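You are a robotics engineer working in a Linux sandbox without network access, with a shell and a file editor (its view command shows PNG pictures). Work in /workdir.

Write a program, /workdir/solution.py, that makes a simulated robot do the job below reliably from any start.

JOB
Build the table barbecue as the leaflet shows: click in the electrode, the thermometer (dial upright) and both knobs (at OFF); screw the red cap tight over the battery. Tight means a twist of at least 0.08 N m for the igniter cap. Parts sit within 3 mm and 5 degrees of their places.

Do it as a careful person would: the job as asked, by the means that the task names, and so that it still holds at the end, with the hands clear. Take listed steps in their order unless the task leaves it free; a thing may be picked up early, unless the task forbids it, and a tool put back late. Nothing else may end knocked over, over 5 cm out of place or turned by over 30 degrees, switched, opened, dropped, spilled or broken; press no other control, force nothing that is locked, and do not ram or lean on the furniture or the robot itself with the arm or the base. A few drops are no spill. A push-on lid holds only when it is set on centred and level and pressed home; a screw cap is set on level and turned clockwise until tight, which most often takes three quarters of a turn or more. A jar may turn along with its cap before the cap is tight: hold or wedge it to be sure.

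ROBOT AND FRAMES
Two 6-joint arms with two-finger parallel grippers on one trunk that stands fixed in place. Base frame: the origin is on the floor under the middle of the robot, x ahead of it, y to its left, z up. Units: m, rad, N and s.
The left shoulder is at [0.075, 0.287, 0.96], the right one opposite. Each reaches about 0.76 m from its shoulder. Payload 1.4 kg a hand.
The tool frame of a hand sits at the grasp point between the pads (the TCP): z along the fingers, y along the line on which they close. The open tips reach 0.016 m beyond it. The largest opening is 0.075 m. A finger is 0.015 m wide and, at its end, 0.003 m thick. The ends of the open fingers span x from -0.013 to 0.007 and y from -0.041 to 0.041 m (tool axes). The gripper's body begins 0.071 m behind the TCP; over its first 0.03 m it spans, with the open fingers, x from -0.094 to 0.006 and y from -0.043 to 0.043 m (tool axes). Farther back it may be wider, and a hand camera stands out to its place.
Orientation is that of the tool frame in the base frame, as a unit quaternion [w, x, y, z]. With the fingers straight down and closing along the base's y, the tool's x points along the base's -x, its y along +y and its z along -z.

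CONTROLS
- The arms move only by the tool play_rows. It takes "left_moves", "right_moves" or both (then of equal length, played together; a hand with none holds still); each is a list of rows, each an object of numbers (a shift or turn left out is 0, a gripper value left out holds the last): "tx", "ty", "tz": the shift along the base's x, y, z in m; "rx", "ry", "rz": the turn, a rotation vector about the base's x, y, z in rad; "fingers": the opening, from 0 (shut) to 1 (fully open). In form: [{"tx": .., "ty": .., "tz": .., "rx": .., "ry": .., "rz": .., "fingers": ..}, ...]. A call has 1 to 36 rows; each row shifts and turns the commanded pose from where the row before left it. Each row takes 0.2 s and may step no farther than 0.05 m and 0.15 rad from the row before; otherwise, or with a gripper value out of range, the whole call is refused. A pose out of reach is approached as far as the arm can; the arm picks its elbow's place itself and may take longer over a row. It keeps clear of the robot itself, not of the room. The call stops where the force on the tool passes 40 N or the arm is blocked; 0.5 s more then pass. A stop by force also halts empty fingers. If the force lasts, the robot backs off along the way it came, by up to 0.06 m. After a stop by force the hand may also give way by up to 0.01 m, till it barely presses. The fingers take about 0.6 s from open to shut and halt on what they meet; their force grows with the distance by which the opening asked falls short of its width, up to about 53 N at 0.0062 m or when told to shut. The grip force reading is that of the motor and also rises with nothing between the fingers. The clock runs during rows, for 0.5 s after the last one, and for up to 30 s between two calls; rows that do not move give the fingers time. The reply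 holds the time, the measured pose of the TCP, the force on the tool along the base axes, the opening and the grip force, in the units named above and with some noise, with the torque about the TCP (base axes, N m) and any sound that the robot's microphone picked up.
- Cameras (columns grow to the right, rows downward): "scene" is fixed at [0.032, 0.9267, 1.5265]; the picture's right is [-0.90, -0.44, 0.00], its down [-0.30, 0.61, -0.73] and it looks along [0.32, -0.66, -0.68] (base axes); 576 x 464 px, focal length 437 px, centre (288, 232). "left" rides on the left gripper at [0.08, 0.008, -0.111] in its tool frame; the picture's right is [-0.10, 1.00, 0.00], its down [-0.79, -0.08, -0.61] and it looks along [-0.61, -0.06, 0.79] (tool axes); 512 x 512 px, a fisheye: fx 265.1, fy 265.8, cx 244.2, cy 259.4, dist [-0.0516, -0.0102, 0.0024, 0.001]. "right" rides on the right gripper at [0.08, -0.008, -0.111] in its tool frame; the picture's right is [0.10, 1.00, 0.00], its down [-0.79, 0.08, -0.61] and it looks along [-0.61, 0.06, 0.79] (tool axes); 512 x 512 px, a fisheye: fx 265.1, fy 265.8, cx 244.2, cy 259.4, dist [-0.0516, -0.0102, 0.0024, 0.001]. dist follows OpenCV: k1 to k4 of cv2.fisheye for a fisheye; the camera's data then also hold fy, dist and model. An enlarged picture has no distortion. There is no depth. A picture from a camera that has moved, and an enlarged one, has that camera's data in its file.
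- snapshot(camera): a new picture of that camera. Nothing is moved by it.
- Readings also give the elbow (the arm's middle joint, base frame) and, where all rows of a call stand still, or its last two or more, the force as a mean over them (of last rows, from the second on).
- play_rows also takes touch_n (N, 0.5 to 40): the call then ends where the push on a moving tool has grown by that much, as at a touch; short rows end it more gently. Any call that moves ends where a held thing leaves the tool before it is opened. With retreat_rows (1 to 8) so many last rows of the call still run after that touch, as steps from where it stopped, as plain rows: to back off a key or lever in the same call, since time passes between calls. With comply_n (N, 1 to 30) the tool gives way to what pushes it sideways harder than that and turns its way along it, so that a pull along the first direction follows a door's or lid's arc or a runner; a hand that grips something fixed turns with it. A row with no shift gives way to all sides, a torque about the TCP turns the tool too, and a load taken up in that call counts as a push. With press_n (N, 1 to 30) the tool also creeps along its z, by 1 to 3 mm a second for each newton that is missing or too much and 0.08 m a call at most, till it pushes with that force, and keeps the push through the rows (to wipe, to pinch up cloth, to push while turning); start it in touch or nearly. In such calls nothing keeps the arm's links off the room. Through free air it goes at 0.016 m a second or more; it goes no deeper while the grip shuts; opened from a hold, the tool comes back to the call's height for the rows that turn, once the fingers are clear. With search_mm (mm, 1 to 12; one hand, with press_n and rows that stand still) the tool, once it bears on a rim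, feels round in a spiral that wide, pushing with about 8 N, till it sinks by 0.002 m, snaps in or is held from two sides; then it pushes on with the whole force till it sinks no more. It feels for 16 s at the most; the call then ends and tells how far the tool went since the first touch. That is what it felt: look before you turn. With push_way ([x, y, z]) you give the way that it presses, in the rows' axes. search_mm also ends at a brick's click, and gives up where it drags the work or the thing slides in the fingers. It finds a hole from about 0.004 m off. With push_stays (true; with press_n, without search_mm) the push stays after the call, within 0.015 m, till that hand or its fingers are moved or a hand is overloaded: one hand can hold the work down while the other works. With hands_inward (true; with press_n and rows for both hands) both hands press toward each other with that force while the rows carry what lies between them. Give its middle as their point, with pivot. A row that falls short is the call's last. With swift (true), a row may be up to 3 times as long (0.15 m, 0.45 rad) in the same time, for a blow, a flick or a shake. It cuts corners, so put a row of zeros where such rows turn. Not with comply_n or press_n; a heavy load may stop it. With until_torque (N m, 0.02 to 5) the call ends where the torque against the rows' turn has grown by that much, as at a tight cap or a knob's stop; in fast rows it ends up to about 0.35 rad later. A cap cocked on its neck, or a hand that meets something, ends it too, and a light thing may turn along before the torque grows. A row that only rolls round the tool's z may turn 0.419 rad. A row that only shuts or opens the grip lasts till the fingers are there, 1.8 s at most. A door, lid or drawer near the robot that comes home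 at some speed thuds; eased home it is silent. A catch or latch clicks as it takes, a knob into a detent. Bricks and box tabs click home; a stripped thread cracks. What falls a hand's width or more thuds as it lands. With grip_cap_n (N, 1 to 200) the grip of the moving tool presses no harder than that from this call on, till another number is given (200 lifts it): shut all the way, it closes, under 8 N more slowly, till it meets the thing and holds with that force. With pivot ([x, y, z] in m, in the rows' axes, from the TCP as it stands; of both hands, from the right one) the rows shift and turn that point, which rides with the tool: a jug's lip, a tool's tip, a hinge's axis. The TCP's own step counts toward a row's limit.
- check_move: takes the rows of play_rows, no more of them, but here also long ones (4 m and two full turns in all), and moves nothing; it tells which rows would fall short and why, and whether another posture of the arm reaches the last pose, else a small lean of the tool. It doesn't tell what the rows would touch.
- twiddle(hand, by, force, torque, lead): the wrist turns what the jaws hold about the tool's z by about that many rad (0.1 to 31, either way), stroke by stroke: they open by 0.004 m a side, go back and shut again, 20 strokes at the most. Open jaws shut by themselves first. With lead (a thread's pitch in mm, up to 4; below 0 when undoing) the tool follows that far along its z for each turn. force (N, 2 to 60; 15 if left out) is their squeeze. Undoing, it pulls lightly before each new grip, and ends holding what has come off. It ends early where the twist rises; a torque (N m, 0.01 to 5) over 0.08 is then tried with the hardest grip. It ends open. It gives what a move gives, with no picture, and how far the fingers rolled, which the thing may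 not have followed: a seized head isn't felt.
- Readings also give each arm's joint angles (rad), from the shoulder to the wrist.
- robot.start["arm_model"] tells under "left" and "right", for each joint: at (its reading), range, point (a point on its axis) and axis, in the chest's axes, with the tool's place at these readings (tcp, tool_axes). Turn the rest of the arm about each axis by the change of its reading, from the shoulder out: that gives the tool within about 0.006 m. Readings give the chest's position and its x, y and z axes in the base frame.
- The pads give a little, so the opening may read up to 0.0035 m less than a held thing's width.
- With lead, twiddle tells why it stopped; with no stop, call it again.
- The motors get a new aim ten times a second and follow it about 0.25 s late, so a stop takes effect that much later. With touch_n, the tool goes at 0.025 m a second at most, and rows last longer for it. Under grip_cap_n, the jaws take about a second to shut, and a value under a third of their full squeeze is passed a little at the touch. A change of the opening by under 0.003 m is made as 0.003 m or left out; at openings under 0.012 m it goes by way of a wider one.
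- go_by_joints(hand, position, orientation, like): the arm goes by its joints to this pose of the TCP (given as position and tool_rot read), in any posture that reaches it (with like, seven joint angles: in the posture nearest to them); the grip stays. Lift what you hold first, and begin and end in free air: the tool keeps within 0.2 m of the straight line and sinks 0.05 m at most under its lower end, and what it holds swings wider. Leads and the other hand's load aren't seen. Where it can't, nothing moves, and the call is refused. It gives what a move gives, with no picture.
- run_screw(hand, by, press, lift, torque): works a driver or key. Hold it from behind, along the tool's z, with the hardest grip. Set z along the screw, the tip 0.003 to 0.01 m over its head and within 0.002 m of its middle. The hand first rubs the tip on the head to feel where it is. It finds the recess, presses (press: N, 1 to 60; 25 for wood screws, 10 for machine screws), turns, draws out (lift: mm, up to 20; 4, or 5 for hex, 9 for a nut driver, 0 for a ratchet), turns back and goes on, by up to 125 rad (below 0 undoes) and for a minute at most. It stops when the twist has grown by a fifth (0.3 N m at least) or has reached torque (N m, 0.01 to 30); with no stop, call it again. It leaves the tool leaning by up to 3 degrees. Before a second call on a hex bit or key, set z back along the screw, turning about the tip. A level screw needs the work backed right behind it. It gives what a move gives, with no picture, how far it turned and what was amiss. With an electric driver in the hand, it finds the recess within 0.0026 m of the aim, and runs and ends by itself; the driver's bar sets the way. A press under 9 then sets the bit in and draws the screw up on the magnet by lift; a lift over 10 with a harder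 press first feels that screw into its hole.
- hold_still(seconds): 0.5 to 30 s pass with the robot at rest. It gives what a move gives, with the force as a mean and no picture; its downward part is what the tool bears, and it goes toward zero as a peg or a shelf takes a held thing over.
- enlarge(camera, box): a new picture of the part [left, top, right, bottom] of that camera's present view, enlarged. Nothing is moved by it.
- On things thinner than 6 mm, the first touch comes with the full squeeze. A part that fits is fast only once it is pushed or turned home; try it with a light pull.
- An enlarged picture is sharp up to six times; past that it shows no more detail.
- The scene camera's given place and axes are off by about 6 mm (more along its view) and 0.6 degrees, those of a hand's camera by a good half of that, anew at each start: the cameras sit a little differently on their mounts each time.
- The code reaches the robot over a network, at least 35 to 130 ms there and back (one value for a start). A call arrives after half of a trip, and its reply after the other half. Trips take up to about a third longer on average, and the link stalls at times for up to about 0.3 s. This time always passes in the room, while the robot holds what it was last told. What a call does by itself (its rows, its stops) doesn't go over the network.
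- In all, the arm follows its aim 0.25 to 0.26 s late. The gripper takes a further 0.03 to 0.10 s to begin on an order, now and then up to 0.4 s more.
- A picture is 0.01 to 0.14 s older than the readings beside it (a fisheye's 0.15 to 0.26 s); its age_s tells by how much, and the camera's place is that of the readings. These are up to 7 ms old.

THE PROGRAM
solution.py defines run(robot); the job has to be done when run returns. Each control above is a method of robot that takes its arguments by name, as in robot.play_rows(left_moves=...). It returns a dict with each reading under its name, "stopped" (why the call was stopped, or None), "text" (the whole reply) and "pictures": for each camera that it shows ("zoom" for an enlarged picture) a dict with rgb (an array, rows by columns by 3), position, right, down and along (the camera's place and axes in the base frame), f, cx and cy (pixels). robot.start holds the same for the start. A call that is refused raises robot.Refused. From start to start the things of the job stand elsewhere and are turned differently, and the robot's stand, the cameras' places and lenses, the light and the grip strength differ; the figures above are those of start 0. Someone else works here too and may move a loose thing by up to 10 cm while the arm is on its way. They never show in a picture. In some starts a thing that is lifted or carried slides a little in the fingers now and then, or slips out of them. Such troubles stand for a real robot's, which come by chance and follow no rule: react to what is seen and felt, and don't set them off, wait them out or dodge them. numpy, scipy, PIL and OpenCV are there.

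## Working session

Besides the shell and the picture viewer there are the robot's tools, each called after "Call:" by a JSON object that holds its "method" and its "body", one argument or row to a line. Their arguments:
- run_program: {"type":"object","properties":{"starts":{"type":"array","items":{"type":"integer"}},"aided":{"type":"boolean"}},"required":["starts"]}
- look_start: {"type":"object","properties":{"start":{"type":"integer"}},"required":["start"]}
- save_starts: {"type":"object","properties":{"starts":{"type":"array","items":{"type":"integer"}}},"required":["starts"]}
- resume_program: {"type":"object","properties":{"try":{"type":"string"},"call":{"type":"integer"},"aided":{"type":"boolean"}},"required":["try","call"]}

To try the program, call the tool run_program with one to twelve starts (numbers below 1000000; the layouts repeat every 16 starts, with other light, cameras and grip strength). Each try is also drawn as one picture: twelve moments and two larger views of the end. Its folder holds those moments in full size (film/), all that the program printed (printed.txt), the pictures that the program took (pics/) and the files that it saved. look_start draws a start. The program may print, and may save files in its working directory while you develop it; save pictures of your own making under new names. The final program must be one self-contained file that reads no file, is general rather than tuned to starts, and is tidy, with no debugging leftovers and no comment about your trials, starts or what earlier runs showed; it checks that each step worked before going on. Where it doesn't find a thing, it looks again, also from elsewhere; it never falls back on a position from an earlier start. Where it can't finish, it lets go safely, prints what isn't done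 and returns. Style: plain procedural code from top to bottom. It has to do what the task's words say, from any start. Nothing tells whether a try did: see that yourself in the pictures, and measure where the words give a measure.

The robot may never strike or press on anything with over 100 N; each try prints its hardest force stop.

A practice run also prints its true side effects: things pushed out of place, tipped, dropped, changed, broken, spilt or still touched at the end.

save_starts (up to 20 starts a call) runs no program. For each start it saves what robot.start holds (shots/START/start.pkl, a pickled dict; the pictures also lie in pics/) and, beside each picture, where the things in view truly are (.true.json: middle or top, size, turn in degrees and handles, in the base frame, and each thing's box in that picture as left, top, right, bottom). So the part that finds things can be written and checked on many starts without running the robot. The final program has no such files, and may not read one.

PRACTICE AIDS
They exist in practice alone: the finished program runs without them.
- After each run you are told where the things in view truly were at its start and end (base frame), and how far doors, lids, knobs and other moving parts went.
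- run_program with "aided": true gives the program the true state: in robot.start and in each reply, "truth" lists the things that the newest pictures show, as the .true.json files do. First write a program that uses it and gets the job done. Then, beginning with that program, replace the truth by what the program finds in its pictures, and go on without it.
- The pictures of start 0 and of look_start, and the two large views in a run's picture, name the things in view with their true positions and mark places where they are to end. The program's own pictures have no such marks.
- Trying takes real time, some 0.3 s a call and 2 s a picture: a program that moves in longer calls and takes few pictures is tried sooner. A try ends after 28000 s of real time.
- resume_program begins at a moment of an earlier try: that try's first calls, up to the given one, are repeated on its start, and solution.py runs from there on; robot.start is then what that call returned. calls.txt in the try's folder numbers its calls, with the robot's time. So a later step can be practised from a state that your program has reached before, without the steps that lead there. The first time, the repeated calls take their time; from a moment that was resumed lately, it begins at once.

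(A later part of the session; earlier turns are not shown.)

```bash
cd /workdir; cat src/i_find.py
```

```text
# ---------------------------------------------------------------- finding things by their colours

# how each paint differs from the table in lightness, two tints and busyness: the mean, then the spread
LOOKS = {"table": (0, 0, 0, -4.2, 0.22, 0.025, 0.035, 0.8), "green": (-0.4, -0.38, 0, -3.7, 0.35, 0.12, 0.08, 1),
         "grey": (-0.35, -0.03, 0.1, -3.5, 0.35, 0.03, 0.04, 0.9), "steel": (0.05, 0.04, -0.05, -2.6, 0.38, 0.08, 0.16, 0.8),
         "brass": (-0.6, 0.45, -1.4, -2.6, 0.3, 0.15, 0.45, 0.8), "black": (-0.7, -0.03, 0.08, -2.3, 0.3, 0.08, 0.07, 0.8),
         "iron": (-0.55, 0, 0.03, -2.2, 0.3, 0.03, 0.035, 0.55), "shade": (-0.7, 0, 0.03, -2.2, 0.35, 0.03, 0.04, 0.6),
         "white": (0.25, 0.04, -0.04, -2.3, 0.2, 0.035, 0.06, 0.6),
         "red": (-0.4, 1.4, -0.75, -3, 0.35, 0.45, 0.3, 0.9), "blue": (-0.6, -0.3, 0.65, -2.2, 0.35, 0.22, 0.4, 0.6),
         "brown": (-0.55, 0.2, -0.38, -3.1, 0.25, 0.08, 0.13, 0.9), "wood": (-0.3, 0.34, -0.42, -3.4, 0.25, 0.08, 0.1, 0.8),
         "beech": (-0.25, 0.42, -0.8, -3.6, 0.35, 0.1, 0.18, 0.9), "hand": (-0.8, 0.03, 0, -4, 0.3, 0.04, 0.07, 0.7),
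         "lime": (-0.3, -0.7, -0.25, -2.1, 0.35, 0.3, 0.2, 0.6), "paper": (0.2, 0.02, -0.05, -3, 0.3, 0.06, 0.08, 1)}
STOCK = {"firebox": 1, "hood": 1, "grate": 2, "tent": 3, "rack": 1, "burner": 2, "cup": 1, "thermometer": 1, "knob": 2,
         "cap": 1, "battery": 1, "electrode": 1}
MERITS = {"stand": 0.42, "firebox": 0.7, "hood": 0.75, "rack": 0.6, "cup": 0.55, "thermometer": 0.6}
VIEWS = [("left", -0.26, 0, 0), ("left", -0.24, -0.03, -0.9), ("left", -0.38, -0.12, -0.4), ("left", -0.38, 0.28, 0),
         ("left", -0.19, 0.3, 0), ("right", -0.26, -0.05, 0.3), ("right", -0.38, -0.22, 0), ("right", -0.19, -0.27, 0),
         ("right", -0.38, -0.4, 0), ("right", -0.14, -0.4, 0)]
MARKS = {"knob": (MM * np.array([(0, y, 23.7) for y in range(3, 13)]), ["white"] * 10),
         "thermometer": (MM * np.array([rot_z(a) @ (r, 0, 36) for r, a in [(r, -2.4) for r in range(4, 14)]
                                        + [(15, a) for a in np.linspace(0.85, 1.43, 10)]]), ["red"] * 10 + ["lime"] * 10)}
LOST = {}
CELL = 0.003
IN_RACK = 0.006
OVERHEAD = ((0.01, 0.01, 1), (0.7, 0, 1), (-0.7, 0, 1), (0, 0.7, 1), (0, -0.7, 1))
ON_TABLE = doubt(4, 1, 0.2, 3)
WANDERS = {"firebox": doubt(1.5, 0, 0, 0.7), "stand": doubt(1.5, 0, 0, 0.7), "thermometer": doubt(4, 2, 3, 3)}


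def note_table_tone(lens, points):
    """Judges the tones of the bare table from these points of it, some of which may lie under things not yet found."""
    camera = lens["hand"] + " camera"
    pixels = project(lens, carry(inverse(where(camera)), points))
    pixels = pixels[sample(in_the_open(lens).astype(np.uint8), pixels[None])[0] * in_picture(lens, pixels) > 0]
    if len(pixels) > 150:
        found = sample(picture_tones(lens), pixels[None, ::1 + len(pixels) // 500])[0]
        odds = likelihoods(found[None] - found[:, None], ("table", "grey", "green"))
        plain = found[norm(found[:, 1:] - found[np.log(odds.sum(0) + 10).sum(1).argmax(), 1:]) < 0.04]
        NODES[camera]["tone"] = np.r_[np.percentile(plain[:, 0], 65), np.median(plain[:, 1:], 0)]


def likelihoods(marks, paints):
    looks = np.array([LOOKS[name] for name in paints], np.float32).reshape(-1, 2, 4)[..., :marks.shape[-1]]
    return np.array([(1 + np.square((marks - mean) / spread).sum(-1) / 6) ** -5 / spread.prod() for mean, spread in looks])


def paint_odds(lens):
    """For each paint, how much each pixel speaks for it (up to 1) or against it (down to -1)."""
    if "odds" not in lens:
        marks = picture_tones(lens) - NODES[lens["hand"] + " camera"]["tone"].astype(np.float32)
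        if "box" not in lens:
            slope = np.hypot(*np.gradient(marks[..., 0]))
            marks = np.dstack([marks, np.log(cv2.GaussianBlur(slope, (0, 0), 1.5) + 0.004)])
        likely = likelihoods(marks, PAINTS)
        lens["odds"] = np.clip(np.log(likely / (likely.mean(0) + 0.3 * likely[0])) / 2 + 0.3, -1, 1)
        lens["odds"][PAINT_NUMBER["steel"]] *= 0.4
    return lens["odds"]


def in_the_open(lens, *apart):
    """Marks the pixels that no known thing covers."""
    height, width = lens["rgb"].shape[:2]
    covered = np.zeros((height, width), np.uint8)
    for mesh, T in in_the_way(*apart):
        corners = carry(inverse(where(lens["hand"] + " camera")) @ T, mesh["points"])[mesh["faces"]]
        rims = np.concatenate([np.linspace(corners[:, k], corners[:, (k + 1) % 4], 5, False, axis=1) for k in range(4)], 1)
        for rim in project(lens, rims[(corners[..., 2] > 0.005).all(1)]):
            cv2.fillPoly(covered, [np.clip(rim, -3000, 3000).astype(np.int32)], 1)
    pixels = np.stack(np.meshgrid(np.arange(width), np.arange(height)), -1)
    return in_picture(lens, pixels) & (cv2.dilate(covered, np.ones((7, 7), np.uint8)) == 0)


def poses_on_table(kind_name):
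    """The thermometer may also stand on its stem, on the table or in the rack."""
    return list(KINDS[kind_name]["rests"]) + [np.eye(4), shift(0, 0, IN_RACK)] * (kind_name == "thermometer")


@functools.cache
def surface_dots(kind_name, rest, eyes):
    """Dots with their paints on what shows of a thing from these places; dots with their directions on its edges."""
    mesh, T = KINDS[kind_name]["mesh"], poses_on_table(kind_name)[rest]
    points = carry(T, mesh["points"])
    pick, dots, paints = np.random.default_rng(0), [], []
    for eye in np.array(eyes):
        directions = unit(pick.uniform(points.min(0), points.max(0), (600 // len(eyes), 3)) - eye)
        depth, paint, _, body = first_hits(directions, [(mesh, shift(*-eye) @ T)])
        dots.append((eye + directions * depth[:, None])[body == 0])
        paints.append(paint[body == 0])
    dots, paints = np.vstack(dots), np.concatenate(paints)
    count = int(np.clip(np.ptp(points, axis=0).max() * 1000, 40, 120))
    some = pick.permutation(len(dots))[:count]
    above = pose(rot_x(np.pi), eyes[0])
    edges = edge_points(dict(f=2000, cx=9000, cy=9000, rgb=np.empty((18000, 18000, 0))), mesh, inverse(above) @ T, [], 2)
    few = slice(0, None, 1 + len(edges["P"]) // count)
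    return dots[some], paints[some], carry(above, edges["P"][few]), -np.arctan2(*edges["across"][few].T[::-1])


def likely_poses(kind_name, lens, area, yaws, most):
    """For the places within the span of these points that look most like a kind of thing, its likeliest poses."""
    facts, C = KINDS[kind_name], where(lens["hand"] + " camera")
    size = norm(np.ptp(facts["mesh"]["points"], axis=0))
    cell = max(CELL, size / 70)
    rim = int(norm(facts["mesh"]["points"][:, :2]).max() / cell + 0.02 / cell)
    xs, ys = (np.arange(area[:, k].min() - rim * cell, area[:, k].max() + rim * cell, cell) for k in (0, 1))
    plane = np.stack(np.meshgrid(xs, ys, [table_height()], indexing="ij"), -1)[:, :, 0]
    bare = in_the_open(lens, {"firebox": "stand", "hood": "stand", "thermometer": "rack"}.get(kind_name))
    if kind_name == "stand":
        bare &= cv2.blur(paint_odds(lens)[PAINT_NUMBER["green"]], (21, 21)) < 0.3
    down, right = np.gradient(picture_tones(lens), axis=(0, 1))
    slopes = cv2.GaussianBlur(np.dstack([(right * right).sum(2), (right * down).sum(2), (down * down).sum(2)]), (0, 0),
                              0.5 * cell * lens["f"] / norm(C[:3, 3] - area.mean(0)))

    @functools.cache
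    def level_view(level):
        """Where a level of the space over the table is in the picture, whether it shows, and how its edges run."""
        pixels = project(lens, carry(inverse(C), plane + 2 * cell * level * UP))
        shows = sample(bare.astype(np.float32), pixels) * (within_table(plane) > -0.01 if things("stand") else 1)
        x, y = map(unit, np.gradient(pixels, axis=(0, 1)))
        M = sample(slopes, pixels)[..., [[0, 1], [1, 2]]]
        xx, xy, yy = (np.einsum("...i,...ij,...j", a, M, b) for a, b in ((x, x), (x, y), (y, y)))
        return pixels, shows.astype(np.float32), (shows * (xx - yy + 2j * xy) / (xx + yy + 0.0004)).astype(np.complex64)

    @functools.cache
    def layer(level, paint):
        return sample(paint_odds(lens)[paint], level_view(level)[0]) * level_view(level)[1]

    def mean_over(dots, yaw, values):
        cells = np.rint(dots @ rot_z(yaw).T / (cell, cell, 2 * cell)).astype(int) + (rim, rim, 0)
        return sum(values(n, k, np.s_[i:i + len(xs) - 2 * rim, j:j + len(ys) - 2 * rim])
                   for n, (i, j, k) in enumerate(cells.tolist())) / len(dots)

    eyes = (tuple(C[:3, 3] - area.mean(0)),) if kind_name == "stand" else OVERHEAD
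    poses, maps = [], []
    for rest, T in enumerate(poses_on_table(kind_name)):
        dots, paints, edges, across = surface_dots(kind_name, rest, eyes)
        repeats = (ROUND if kind_name == "knob" else facts["turns"]) if abs(T[2, 2]) > 0.9 else 1
        for yaw in yaws[:len(yaws) // repeats]:
            twice = np.exp(-2j * (across + yaw)).astype(np.complex64)
            colour = mean_over(dots, yaw, lambda n, k, part: layer(k, paints[n])[part])
            lines = mean_over(edges, yaw, lambda n, k, part: level_view(k)[2][part] * twice[n]).real
            shown = mean_over(dots[::4], yaw, lambda n, k, part: level_view(k)[1][part])
            poses.append(spin(yaw) @ T)
            maps.append((colour + lines) / (1 + np.maximum(shown, 0.5) * 3) * 2)
    maps, plane, found = np.array(maps), plane[rim:-rim, rim:-rim], []
    maps[:, cKDTree(area).query(plane)[0] > 0.015] = -1
    for _ in range(most):
        top = maps.max()
        near = norm(plane - plane[np.unravel_index(maps.argmax(), maps.shape)[1:]]) < max(0.025, size / 3)
        local, group = maps[:, near], []
        while len(group) < 5 and local.max() > max(0.4 * top, 0.15):
            k, place = np.unravel_index(local.argmax(), local.shape)
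            group.append(shift(*plane[near][place]) @ poses[k])
            local[[norm(step_to(poses[k], T)[3:]) < 0.6 for T in poses]] = -1
        found += [group] * bool(group)
        maps[:, near] = -1
    return found


def colour_match(name, lens, T):
    """How well a thing at this pose suits the picture's colours, how bare the table is about it, and what share shows."""
    back, mesh = inverse(where(lens["hand"] + " camera")), kind_of(name)["mesh"]
    outline = project(lens, carry(back @ T, mesh["points"]))
    margin = 0.009 * lens["f"] / norm((back @ T)[:3, 3])
    pixels = np.stack(np.meshgrid(*np.linspace(outline.min(0) - margin, outline.max(0) + margin, 60).T), -1).reshape(-1, 2)
    directions = rays(lens, pixels)
    depth, paint, _, body = first_hits(directions, [(mesh, back @ T)])
    shows = in_picture(lens, pixels)
    shows &= first_hits(directions, [(m, back @ S) for m, S in in_the_way(name)])[0] > depth - 2 * MM
    own = shows & (body == 0)
    if own.sum() < 20:
        return -1.0, -1.0, 0.0
    away = cKDTree(pixels[body == 0]).query(pixels)[0]
    ring = shows & (away > 0.4 * margin) & (away < margin)
    column, row = pixels[shows].astype(int).T
    odds = np.zeros(len(pixels))
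    odds[shows] = paint_odds(lens)[paint[shows], row, column]
    return (np.average(odds[own], weights=np.bincount(paint[own])[paint[own]] ** -0.6), odds[ring].sum() / (ring.sum() + 10),
            own.sum() / (body == 0).sum())


def turned_to_marks(name, lens, T):
    """The pose of a round thing when it is turned about its axis to where its marks are seen."""
    dots, paints = MARKS[NODES[name]["kind"]]
    poses = np.array([T @ spin(a) for a in np.arange(0, 360, 3) * DEG])
    pixels = project(lens, carry(inverse(where(lens["hand"] + " camera")) @ poses, dots))
    odds = [sample(cv2.GaussianBlur(paint_odds(lens)[PAINT_NUMBER[paint]], (0, 0), 1.5), pixels[:, np.equal(paints, paint)])
            for paint in set(paints)]
    return poses[np.hstack(odds).mean(1).argmax()]


def weigh_pose(name, kind_name, lens, guess, T):
    """Enters a thing at a guessed pose on the table, on trial, and fits it to the picture from T; the merit tells how
    much it looks like it."""
    camera = lens["hand"] + " camera"
    leaning = 3.0 if kind_name == "thermometer" else 0.05
    set_node(name, "table", inverse(where("table")) @ guess, doubt(40, 0.3 + leaning / 4, leaning, 30), kind=kind_name,
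             wander=WANDERS.get(kind_name, ON_TABLE), seat=None)
    slant = np.diag([0, 0, 1, 1, 1, 0]) @ lever(T[:3, 3] - where("table")[:3, 3]) @ spread_against("table", camera)
    size = norm(np.ptp(kind_of(name)["mesh"]["points"], axis=0))
    spread = np.c_[slant, doubt(2 + 12 * size, 0.5 + leaning / 4, leaning, 4), mesh_error(name, camera)]
    spread = root_of(spread @ spread.T)
    result = sight(name, lens, T, spread, 12 if norm(slant[3]) > DEG else 3, 0.62)
    if kind_name in MARKS and "box" in lens:
        T = turned_to_marks(name, lens, result["T"])
        NODES[name]["T"] = NODES[name]["T"] @ inverse(result["T"]) @ T
        result = sight(name, lens, T, 0.5 * spread + np.outer(np.r_[0, 0, 0, T[:3, 2]], np.r_[0, 0, 0, T[:3, 2]]) * 2 * DEG, 1)
    colour, bare, shown = colour_match(name, lens, result["T"])
    merit = (result["score"] + 0.4 * colour + 0.3 * min(bare, 0)) * (shown > np.interp(size, (0.15, 0.25), (0.8, 0.55)))
    return dict(result, colour=colour, bare=bare, shown=shown, guess=guess, entered=NODES[name]["T"], merit=merit)


def forget(name):
    NODES[name].pop("kind", None)
    NODES[name]["parent"] = "table"


def lose(name):
    """Gives up what was known of a thing, but for the place about which to look for it."""
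    LOST[name] = middle_of(name) * (1, 1, 0) + (table_height() + 0.02) * UP
    forget(name)


def find_one(name, kind_name, lens, places):
    """Enters a thing at the first of these places where it bears a closer look."""
    camera = lens["hand"] + " camera"
    for guesses in places:
        results = sorted((weigh_pose(name, kind_name, lens, T, T) for T in guesses), key=lambda result: -result["merit"])
        best = results[0]
        REPORT(name, lens, best)
        if best["merit"] > 0.48 and kind_name not in ("stand", "firebox", "hood"):
            view = picture(lens["hand"], carry(best["T"], kind_of(name)["mesh"]["points"]))
            best = max((weigh_pose(name, kind_name, view, result["guess"], result["T"]) for result in results
                        if result["merit"] > best["merit"] - 0.3), key=lambda result: result["merit"])
            REPORT(name, view, best)
        if best["merit"] > MERITS.get(kind_name, 0.65) and best["score"] > np.interp(best["colour"], (0.3, 0.5), (0.48, 0.4)):
            NODES[name]["T"] = best["entered"]
            take_fit(name, camera, best, mesh_error(name, camera))
            return True
        forget(name)
    return False


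def find_in(lens, kind_name, area, yaws=np.arange(0, 360, 10) * DEG):
    """Enters the things of one kind that are missing and show in this picture."""
    for name in names_of(kind_name):
        if name not in things():
            places = likely_poses(kind_name, lens, area, yaws, 3)
            if kind_name == "thermometer" and things("rack") and share_in_view("rack", lens) > 0.3:
                places.insert(0, [where("rack") @ shift(0, y, IN_RACK) for y in (-0.03, 0.03)])
            if not find_one(name, kind_name, lens, places):
                return


def names_of(kind_name):
    count = STOCK.get(kind_name, 1)
    return [kind_name] if count == 1 else [f"{kind_name} {k + 1}" for k in range(count)]


def missing():
    return [name for kind_name in STOCK for name in names_of(kind_name) if name not in things()]


def table_points():
    grid = np.stack(np.meshgrid(*np.linspace(TABLETOP[0, :2], TABLETOP[-1, :2], 80).T, [0]), -1).reshape(-1, 3)
    return carry(where("stand"), grid)


def find_stand():
    """The leaflet's stand marks the table's place, and with it the wall's and the cupboard's."""
    ahead = np.stack(np.meshgrid(np.linspace(0.25, 1, 75), np.linspace(-0.3, 0.7, 50), [table_height()]), -1).reshape(-1, 3)
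    for hand in HANDS[::-1]:
        travel(hand, PARKED[hand], False)
        lens = dict(RIG["robot"].snapshot(camera="scene")["pictures"]["scene"], hand="scene")
        set_node("scene camera", None, camera_pose(lens), doubt(7, 7, 0.6, 0.6))
        note_table_tone(lens, ahead[ahead[:, 0] < 0.6])
        if "tone" in NODES["scene camera"]:
            find_in(lens, "stand", ahead[ahead[:, 0] > 0.45], np.arange(-15, 16, 5) * DEG)
        if things("stand"):
            return loosen("stand", doubt(12, 0, 0, 0.5))
    raise Trouble("the table is not to be seen")


def table_in_view(hand):
    points = table_points()
    return points[unit(points - where(hand + " camera")[:3, 3]) @ where(hand)[:3, :3] @ GAZE > 0.72]


def find_firebox_anew(lens):
    """What is known of the firebox is given up only if it is clearly seen elsewhere."""
    node, cov = dict(NODES["firebox"]), BELIEF["cov"].copy()
    forget("firebox")
    find_in(lens, "firebox", table_in_view(lens["hand"]))
    if not things("firebox"):
        NODES["firebox"], BELIEF["cov"] = node, cov


def look_about(hand):
    """Takes a wide picture and checks what is known against it; a loose thing that is not in its place is lost."""
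    lens, camera = picture(hand), hand + " camera"
    if take_bearings(lens) is False and calibrated(hand):
        find_firebox_anew(lens)
    for name in things(*STOCK, "stand") * calibrated(hand):
        offset = carry(inverse(where(camera)), middle_of(name))
        if name == "stand":
            observe(name, lens, least=0.55)
        elif NODES[name]["parent"] == "table" and name != "firebox" and norm(offset) < 0.36 and unit(offset)[2] > 0.68:
            if share_in_view(name, lens) > 0.6 and observe(name, lens, tries=3) is False and not look_closely(name, hand):
                lose(name)
    return lens


def scan(hand):
    """Looks about and searches the middle of the picture for what is missing."""
    lens, camera = look_about(hand), hand + " camera"
    if not load_of(hand):
        find_own_fingers(hand, lens)
    note_table_tone(lens, table_points())
    for kind_name in STOCK:
        points = table_in_view(hand)
        if len(points) and "tone" in NODES[camera] and (kind_name == "firebox" or calibrated(hand)):
            find_in(lens, kind_name, points)


def scan_from(hand, point, turn):
    try:
        travel(hand, view_of(hand, point, turn))
    except Trouble:
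        return
    scan(hand)


def survey(rounds, wanted):
    """Looks over the table from a set of places, turned anew in each round, till the things wanted are found."""
    for extra in rounds:
        for hand, x, y, turn in VIEWS:
            if extra and not set(missing()) & set(wanted):
                return
            scan_from(hand, carry(where("stand"), np.array([x - extra / 20, y, 0.03])), turn + extra)


def search(wanted):
    """Looks for what has gone from its place: about that place first, then, if it is wanted now, all over the table."""
    RIG["surveyed"] = False
    for name, point in list(LOST.items()):
        hand = HANDS[int(point[1] < -0.03)]
        for turn, nearer in ((0, 0), (0.6, 0.05), (-0.6, -0.05)):
            if name in missing():
                scan_from(hand, point - (nearer, 0, 0), turn)
    LOST.clear()
    survey((0.2, -0.3, 0.7), wanted)
    RIG["surveyed"] = True
```

```bash
cd /workdir; cat src/j_plan.py src/k_handle.py
```

```text
# ---------------------------------------------------------------- choosing hands and grips

NEVER = 1e3
REGRIP = 2.0


def seating(places, gate, home, twist, press=0, drop=0, rolls=()):
    """Where a part goes in its host's frame (mm); the height over that at which it is lined up and the height under
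    which it has found its way in; how exactly it has to be turned; the force that clicks it home; how far it falls when
    it is let go, and by how much it may be rolled then."""
    return dict(seats=[shift(*np.array(place) * MM) for place in places], gate=gate * MM, home=home * MM,
                twist=twist * DEG, press=press, drop=drop * MM, rolls=np.array(rolls) * DEG)


SEATS = {
    "electrode": seating([(-52, 0, 39.3)], 13.5, 5.5, 3, press=20),
    "cup": seating([(0, 1.1, 29.5)], 12, 4, 0.7),
    "burner": seating([(80, 0, 41), (-80, 0, 41)], 14, 4, 0.5, rolls=(-10, -7, 7, 10)),
    "tent": seating([(0, 0, 72), (80, 0, 72), (-80, 0, 72)], 29, 4, 0.5, rolls=(-10, -7, 7, 10)),
    "grate": seating([(-63, 0, 97.5), (63, 0, 97.5)], 24, 4, 0.4),
    "knob": seating([(-80, -122, 95.5), (80, -122, 95.5)], 17.5, 7, 0.8, press=20),
    "battery": seating([(0, -122, 60)], 38.5, 22, 3, drop=5),
    "cap": seating([(0, -122, 95)], 21, 8, 3),
    "hood": seating([(0, 0, 108)], 15, 4, 0.5),
    "thermometer": seating([(0, -38, 45)], 28, 20, 1, press=20),
}


def rule_of(name):
    return SEATS[NODES[name]["kind"]]


def host_of(name):
    return "hood" if name == "thermometer" else "firebox"


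def alike(facts, T):
    """The poses in which a thing has the same shape as in T; a round thing on its side keeps its y axis level."""
    if facts["turns"] == ROUND and abs(T[2, 2]) < 0.9:
        level = np.arctan2(T[2, 1], T[2, 0])
        return np.array([T @ spin(level), T @ spin(level + np.pi)])
    return np.array([T @ spin(2 * np.pi * k / facts["turns"]) for k in range(facts["turns"])])


def lift_at(T):
    """How far a thing at this pose is raised straight up before it travels."""
    x, y, z = carry(inverse(where("firebox")), T[:3, 3])
    return max(0.13 - z, 0.035 * (z > 0.12), 0.02) if abs(x) < 0.13 and abs(y) < 0.085 else 0.03


def reach_costs(tools, lift):
    """For each hand, what it costs to hold its tool at each of these poses and lifted from it."""
    costs = []
    for hand in HANDS:
        low, high = joints_for(hand, tools), joints_for(hand, raised(tools, lift))
        room = np.minimum(arm_room(hand, low), arm_room(hand, high))
        cost = np.where(room > 0.05, (np.maximum(0.25 - room, 0) / 0.14) ** 2, NEVER)
        fine = cost < NEVER
        if fine.any():
            dots = forearm_points(hand, high[fine])
            cost[fine] += crowding(clearance(dots, room_bodies(), 0.05) - 0.012, 0.03)
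            cost[fine] += 3 * (clearance(dots[:, :3] + 0.1 * UP, room_bodies()) < 0.005)
        costs.append(cost)
    return np.array(costs)


def crowding(room, plenty):
    return np.where(room > 0.6 * MM, 3 * (np.maximum(plenty - room, 0) / plenty) ** 2, NEVER)


def hand_crowding(tools, gap, bodies):
    """What it costs to have the hand at these poses, or a little over them, among these bodies."""
    dots = hand_at(gap)["shell"]["dots"]
    steps = np.array([tools, raised(tools, 0.012)])
    tips = dots[:, 2] > -0.03
    return (crowding(clearance(carry(steps, dots[tips]), bodies, 4 * MM).min(0), 4 * MM)
            + crowding(clearance(carry(steps, dots[~tips]), bodies, 10 * MM).min(0) - MM, 9 * MM))


def hold_costs(ways, widths, poses, bodies=None):
    """What it costs each hand to hold a thing in each way at each pose; without bodies, only the table is minded."""
    tools, floor = poses[None] @ ways[:, None], min(table_height(), poses[0, 2, 3])
    costs = np.zeros((2,) + tools.shape[:2])
    for width in np.unique(widths):
        same = widths == width
        hull = hand_at(width + 7 * MM)["hull"]
        heights = tools[same][..., 2, :3] @ hull.T + tools[same][..., 2, 3:] - floor
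        costs[:, same] = np.where(heights.min(-1) > 0.5 * MM,
                                  crowding(heights[..., hull[:, 2] < -0.03].min(-1) - MM, 9 * MM), NEVER)
        worth = same[:, None] & (costs[0] < NEVER)
        costs[:, worth] += reach_costs(tools[worth], lift_at(poses[0]))
        worth &= costs.min(0) < NEVER
        if bodies is not None and worth.any():
            costs[:, worth] += hand_crowding(tools[worth], width + 7 * MM, bodies)
    return costs


def spare_spots(name):
    """Free poses where a thing can be set down for a new grip, as (host, pose in it, price)."""
    facts = kind_of(name)
    grid = np.array([(x, y, 0) for x in np.arange(0.24, 0.56, 0.025) for y in np.arange(-0.22, 0.6, 0.025)])
    grid = grid[within_table(grid) > 0.01]
    favourite = (0.4, 0.5, 0) if name == "hood" else (0.36, 0, 0)
    bodies, spots, dots = obstacles(name), [], facts["shell"]["dots"][::3]
    for rest in facts["rests"]:
        if rest[2, 2] < -0.9:
            continue
        for yaw in np.arange(0, 360 / facts["turns"] if rest[2, 2] > 0.9 else 360, 15) * DEG:
            poses = np.array([shift(*point) @ spin(yaw) @ rest for point in grid])
            points = carry(where("table") @ poses, dots)
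            inside = within_table(points).min(1)
            room = np.minimum(clearance(points, bodies, 0.04), inside + 0.025)
            price = 2 * (1 - room / 0.04) ** 2 + (norm(grid - favourite) / 0.25) ** 2 + NEVER * (room < 0.01)
            for _ in range(6):
                best = price.argmin()
                if price[best] < NEVER:
                    spots.append(("table", poses[best], price[best]))
                price = np.where(norm(grid - grid[best]) < 0.045, NEVER, price)
    if name == "electrode":
        spots += [("firebox", shift(x * MM, -0.13, 0.095), 0.0) for x in (-108, -45, 45, 108)]
    return spots


def seat_stop(name, seat, ways, widths, bodies):
    """The poses in which a part can be let go at its seat, and what it costs to hold it there in each way."""
    facts, rule, host = kind_of(name), rule_of(name), host_of(name)
    poses = alike(facts, raised(seat, rule["drop"]))
    costs = hold_costs(ways, widths, where(host) @ poses, bodies)
    for roll in rule["rolls"] if costs.min() > 2 * REGRIP else ():
        rolled = alike(facts, raised(seat @ pose(rot_y(roll)), facts["shell"]["high"][0] * abs(roll)))
        poses = np.vstack([poses, rolled])
        costs = np.dstack([costs, hold_costs(ways, widths, where(host) @ rolled, bodies) + (roll / 0.1) ** 2])
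    if name == "cap":
        costs[:, tilt_of(ways) < np.pi - 4 * DEG] = NEVER
    return dict(host=host, poses=poses, costs=costs, price=0.0, exact=True)


def plan_move(name, seat):
    """Chooses the hand, the way to hold the thing and where to take it: to its seat, or to a spot for a new grip."""
    facts, held, bodies = kind_of(name), holder_of(name), obstacles(name)
    ways, points, widths, own = facts["tools"], facts["points"], facts["widths"], facts["costs"] + facts["shunned"]
    if held:
        node = NODES[name]
        ways, points = np.vstack([ways, inverse(node["T"])[None]]), np.vstack([points, node["point"]])
        widths, own = np.r_[widths, node["width"]], np.c_[own, [NEVER, NEVER]]
        starts, first = where(name)[None], np.full((2, len(ways), 1), NEVER)
        first[HANDS.index(held), -1] = 0
    else:
        starts = alike(facts, where(name))
        first = hold_costs(ways, widths, starts, bodies) + own[..., None]
    stops = [seat_stop(name, seat, ways, widths, bodies)]

    def best_way():
        """The cheapest chain of grips: its cost, its first hand and way, and its stops."""
        at = np.array([stop["costs"].min(2).ravel() for stop in stops])
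        onward = np.r_[0, np.full(len(stops) - 1, NEVER)]
        for _ in range(2 * (len(stops) > 1)):
            leaving = at + own.ravel() + (at + onward[:, None]).min(0)
            onward[1:] = leaving.min(1)[1:] + [stop["price"] + REGRIP for stop in stops[1:]]
        total = at + onward[:, None] + first.min(2).ravel()
        stop, grip = np.unravel_index(total.argmin(), total.shape)
        chain = [stop]
        while chain[-1] and len(chain) < 3:
            chain.append((at + onward[:, None])[:, leaving[chain[-1]].argmin()].argmin())
        return total.min(), divmod(grip, len(ways)), [stops[k] for k in chain]

    cost, (side, way), chain = best_way()
    if cost > REGRIP + 1 and first.min() < NEVER and stops[0]["costs"].min() < NEVER:
        for host, T, price in spare_spots(name):
            poses = alike(facts, T)
            stops.append(dict(host=host, poses=poses, costs=hold_costs(ways, widths, where(host) @ poses), price=price,
                              exact=False))
        for _ in range(80):
            cost, (side, way), chain = best_way()
            if cost >= NEVER or all(stop["exact"] for stop in chain):
                break
            for stop in chain:
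                if not stop["exact"]:
                    stop.update(exact=True, costs=hold_costs(ways, widths, where(stop["host"]) @ stop["poses"], bodies))
    turns, seated = inverse(where(name)) @ starts, chain[0] is stops[0]
    ends = chain[0]["poses"][None] @ inverse(turns)[:, None]
    pairs = first[side, way][:, None] + chain[0]["costs"][side, way]
    if seated and name == "thermometer":
        pairs += 2 * np.arccos(np.clip(ends[..., 0, 0], -1, 1)) ** 0.5
    start, end = np.unravel_index(pairs.argmin(), pairs.shape)
    return dict(hand=HANDS[side], tool=turns[start] @ ways[way], point=carry(turns[start], points[way]), width=widths[way],
                way=way, cost=cost, cramped=first.min(), host=chain[0]["host"], pose=ends[start, end], seated=seated)


def plan_rest(name):
    """The host and the pose in it of the handiest free spot for a held thing."""
    node, bodies, side = NODES[name], obstacles(name), HANDS.index(holder_of(name))
    turns = np.array([spin(a) for a in np.linspace(0, 2 * np.pi, kind_of(name)["turns"], False)])
    best = (NEVER, None, None)
    for host, T, price in sorted(spare_spots(name), key=lambda spot: spot[2]):
        if price < best[0]:
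            costs = hold_costs(inverse(node["T"])[None], np.array([node["width"]]), where(host) @ T @ turns, bodies)[side, 0]
            best = min(best, (costs.min() + price, host, T @ turns[costs.argmin()]), key=lambda option: option[0])
    if best[0] >= NEVER:
        raise Trouble("there is no place to set it down")
    return best[1:]


def plan_push(name):
    """How the shut fingers, leaning over a thing, can slide it sideways to where it is easier to take."""
    facts, bodies, best = kind_of(name), obstacles(name), dict(cost=NEVER)
    beside = [((-facts["shell"]["high"][0] / MM - 11, 0, 6), 0)]
    ways, _, widths, own = map(np.array, zip(*[way for lean in (15, 25) for way in grips(beside, ACROSS, LEANS, 4, -7, -lean)]))
    for side, far in itertools.product((0, np.pi), (0.015, 0.025)):
        start = where(name) @ spin(side)
        end, turn = start @ shift(far + 0.006, 0, 0), spin(side)
        after = end @ shift(-0.006, 0, 0) @ turn
        dots = carry(after, facts["shell"]["dots"])
        if clearance(dots, bodies) > 0.004 and within_table(dots).min() > 0:
            costs = (hold_costs(ways, widths, start[None], bodies + [(facts["shell"], where(name))])
                     + hold_costs(ways, widths, end[None], bodies))[..., 0] / 2 + own
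            cost = 0.2 * costs.min() + 20 * far + (hold_costs(facts["tools"], facts["widths"], alike(facts, after), bodies)
                                                   + facts["costs"][:, None]).min()
            if costs.min() < NEVER / 2 and cost < best["cost"]:
                hand, way = np.unravel_index(costs.argmin(), costs.shape)
                best = dict(cost=cost, hand=HANDS[hand], tools=[turn @ shift(x, 0, 0) @ ways[way] for x in (0, far + 0.006)],
                            move=turn @ shift(far, 0, 0) @ turn)
    return best


# ---------------------------------------------------------------- taking and laying down

SEATED = doubt(1, 1, 1, 1)


def look_at(name, hand):
    """A wide picture for the surroundings and the thing; whether it is where it is believed to be."""
    lens = picture(hand)
    take_bearings(lens)
    return observe(name, lens)


def look_closely(name, hand):
    return observe(name, picture(hand, corners_of(name)))


def opening_for(name, plan):
    """The widest opening, up to the usual one, that the neighbours leave room for."""
    tools, bodies = (where(name) @ plan["tool"])[None], obstacles(name)
    gaps = plan["width"] + np.linspace(kind_of(name)["slack"], 7 * MM, 4)
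    return gaps[np.argmin([hand_crowding(tools, gap, bodies)[0] + 0.15 * k for k, gap in enumerate(gaps)])]


def way_out(hand, T, lift, gap, name):
    """Two poses that lead from T into the open: a little up, then up and aside if there is more room that way."""
    dots, bodies = hand_at(gap)["shell"]["dots"], obstacles(name)
    if holder_of(name):
        dots = np.vstack([dots, carry(NODES[name]["T"], kind_of(name)["shell"]["dots"][::2])])
    first = raised(T, min(lift, 0.02 if holder_of(name) else 0.012))
    asides = [(0, 0)] + [(r * np.cos(a), r * np.sin(a)) for r in (0.008, 0.018) for a in np.arange(8) * np.pi / 4]
    ends = np.array([shift(x, y, lift) @ T for x, y in asides])
    room = np.minimum(clearance(carry(ends, dots), bodies, 0.012), clearance(carry((first + ends) / 2, dots), bodies, 0.012))
    reach = np.minimum(arm_room(hand, joints_for(hand, ends)), 0.1)
    return first, ends[np.argmax(room + 0.2 * reach - 0.25 * norm(np.array(asides)))]


def confirm(name, hand):
    if not any([look_at(name, hand), look_closely(name, hand)]):
        lose(name)
        raise Trouble("it is not where it was")


def grasp(name, plan):
    hand, gap = plan["hand"], opening_for(name, plan)
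    pad = carry(inverse(plan["tool"]), plan["point"])[None]

    def approach():
        T = where(name) @ plan["tool"]
        return (T,) + way_out(hand, T, lift_at(where(name)), gap, name)

    travel(hand, approach()[2], gap=gap)
    confirm(name, hand)
    home_in(hand, approach()[2], pad, 2.5 * MM, tries=3)
    glide(hand, approach()[1], 0.2, wait=2)
    look_closely(name, hand)
    T, low, high = approach()
    home_in(hand, low, pad, 1.2 * MM, 3 * DEG, 2 * DEG, 3)
    lower(hand, T, pad, 0.004)
    shut_on(name, hand, plan)


def shut_on(name, hand, plan):
    set_fingers(hand, 0, kind_of(name)["squeeze"])
    if abs(ARMS[hand]["gap"] - plan["width"]) > 5 * MM:
        loosen(name, NODES[name]["wander"])
        raise Trouble("the fingers missed it")
    note_grip(name, hand, plan)


def take(name, plan):
    hand = plan["hand"]
    grasp(name, plan)
    for T in way_out(hand, where(hand), lift_at(where(name)), ARMS[hand]["gap"], name):
        glide(hand, T, 0.25, wait=2)
    check_load(name, picture(hand, corners_of(name)))


def find_marks(name):
    """Turns what is believed of a round thing in the hand about its axis, to where its marks are seen."""
    node, lens = NODES[name], picture(holder_of(name), corners_of(name))
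    check_load(name, lens)
    turn = inverse(where(name)) @ turned_to_marks(name, lens, where(name))
    if abs(yaw_of(turn)) > 5 * DEG:
        node.update(T=node["T"] @ turn, point=carry(inverse(turn), node["point"]))
    loosen(name, np.r_[0, 0, 0, node["T"][:3, 2] * 3 * DEG][:, None])
    observe(name, lens)


def note_grip(name, hand, plan):
    """The jaws centre and square what they hold; it can still slide and turn between the pads."""
    T = inverse(where(hand)) @ where(name)
    point = carry(T, plan["point"]) * (1, 0, 1)
    R = rot(np.cross(T[:3, :3] @ plan["tool"][:3, 1], (0, 1, 0))) @ T[:3, :3]
    T = pose(R, point - R @ plan["point"])
    arm = lever(T[:3, 3] - point)
    set_node(name, hand, T, arm @ np.diag([MM, 0.5 * MM, MM, 1.5 * DEG, 2 * DEG, 1.5 * DEG]), point=plan["point"], seat=None,
             width=plan["width"], wander=arm @ np.diag([2 * MM, 0.3 * MM, 2 * MM, DEG, 4 * DEG, DEG]))


def check_load(name, lens):
    hand = holder_of(name)
    if ARMS[hand]["gap"] < NODES[name]["width"] - 6 * MM:
        raise Trouble("it slipped out")
    if observe(name, lens) is False and not observe(name, lens, 3):
        raise Trouble("it has shifted in the fingers")


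def let_go(name, hand, host, slack):
    if holder_of(name):
        reparent(name, host)
    set_fingers(hand, NODES[name]["width"] + slack)
    loosen(name, SEATED)
    NODES[name]["wander"] = 2 * SEATED
    for T in way_out(hand, where(hand), lift_at(where(name)), ARMS[hand]["gap"], name):
        glide(hand, T, 0.15, wait=2)


def tool_for(name, host, seat, height):
    """The tool's pose that holds the thing this high over a seat in the host's frame."""
    return raised(where(host) @ seat, height) @ inverse(NODES[name]["T"])


def set_down(name, host, seat):
    """Stands the held thing on a flat place."""
    hand = holder_of(name)
    travel(hand, tool_for(name, host, seat, 0.03))
    lens = picture(hand)
    take_bearings(lens)
    check_load(name, lens)
    foot = NODES[name]["T"][None, :3, 3]
    home_in(hand, tool_for(name, host, seat, 0.03), foot, 3 * MM, tries=2)
    glide(hand, tool_for(name, host, seat, 0.007), 0.2, wait=2)
    lower(hand, tool_for(name, host, seat, -0.008), foot, 0.002)
    let_go(name, hand, host, 9 * MM)
    T = NODES[name]["T"]
    T = pose(rot(np.cross(T[:3, :3] @ seat[2, :3], UP)) @ T[:3, :3], (T[0, 3], T[1, 3], seat[2, 3]))
    set_node(name, host, T, doubt(3, 0.1, 0.1, 3), wander=WANDERS.get(name, ON_TABLE))
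    confirm(name, hand)


def push_aside(name, push):
    hand, tip = push["hand"], np.array([(0, 0, 0.014)])
    travel(hand, raised(where(name) @ push["tools"][0], 0.04), gap=0.0)
    confirm(name, hand)
    start, end = where(name) @ push["tools"]
    home_in(hand, raised(start, 0.04), tip, 2 * MM, tries=3)
    glide(hand, raised(start, 0.012), 0.2, wait=2)
    lower(hand, start, tip, 0.004)
    glide(hand, end, 0.08, wait=2)
    set_node(name, "table", NODES[name]["T"] @ push["move"], doubt(4, 0.1, 0.1, 5))
    glide(hand, raised(nudge(end, 0.2 * step_to(end, start)), 0.04), 0.2, wait=2)
    look_at(name, hand)


# ---------------------------------------------------------------- putting in

PROBES = MM * np.array([(0, 0), (0, 0), (1.3, 0), (-1.3, 0), (0, 1.3), (0, -1.3), (2.5, 0), (-2.5, 0)])


def look_at_seat(name, seat, closely=True):
    """Looks at the held part and at what it goes into; tells whether that was in its place."""
    hand, host = holder_of(name), host_of(name)
    lens = picture(hand)
    seen = take_bearings(lens) if host == "firebox" else observe(host, lens, least=0.38)
    if closely and kind_of(name)["shell"]["high"][1] < 0.03:
        lens = picture(hand, corners_of(name))
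    check_load(name, lens)
    return seen


def line_up(name, seat, height, tolerance, lean):
    """Looks and corrects in turn until the held part is over its seat."""
    hand, twist = holder_of(name), rule_of(name)["twist"]
    for turn in range(4):
        look_at_seat(name, seat, closely=turn == 0)
        aim, foot = tool_for(name, host_of(name), seat, height), NODES[name]["T"][None, :3, 3]
        if home_in(hand, aim, foot, tolerance * (1 + turn / 5), lean, twist, 3):
            return


def seat_error(name, seat):
    return step_to(seat, inverse(where(host_of(name))) @ where(name))


def feed_in(name, seat):
    """Lowers the held part into its seat; where it comes to rest on a rim, it is lifted and tried a little aside."""
    hand, host, rule = holder_of(name), host_of(name), rule_of(name)
    lift = max(lift_at(where(host) @ seat), rule["gate"] + 0.008)
    travel(hand, tool_for(name, host, seat, lift))
    if look_at_seat(name, seat, False) is False and host == "firebox":
        raise Trouble("the firebox is not where it was")
    line_up(name, seat, lift, 2 * MM, 1.2 * DEG)
    glide(hand, tool_for(name, host, seat, rule["gate"] + MM), 0.2, wait=2)
    across = (inverse(where(host)) @ where(hand))[:2, 1]
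    for ahead, aside in PROBES:
        tried = shift(*aside * across + ahead * across[::-1] * (1, -1), 0) @ seat
        line_up(name, tried, rule["gate"], 0.65 * MM, 2.5 * DEG)
        foot = NODES[name]["T"][None, :3, 3]
        lower(hand, tool_for(name, host, tried, 0 if rule["drop"] or name == "cap" else -4 * MM), foot)
        look_at_seat(name, seat)
        height = seat_error(name, seat)[2]
        if height < rule["home"]:
            return
        if height < rule["gate"] - 7 * MM:
            glide(hand, raised(where(hand), rule["gate"] + 5 * MM - height), 0.1)
            glide(hand, tool_for(name, host, seat, rule["gate"] + MM), 0.1)
        else:
            shove(hand, foot, max(rule["gate"] - height, 3 * MM) * UP)
    raise Trouble("it does not go in")


def press_home(name, seat):
    hand, force = holder_of(name), rule_of(name)["press"]
    for push in (force, 1.5 * force):
        RIG["heard"] = ""
        play(hand, [{}] * 15, press_n=push, push_way=[0, 0, -1])
        play(hand, [{}] * 6, press_n=1, push_way=[0, 0, -1])
        if "snap" in RIG["heard"]:
            return
        look_at_seat(name, seat)
    if seat_error(name, seat)[2] > 1.5 * MM:
        raise Trouble("it does not click")
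```

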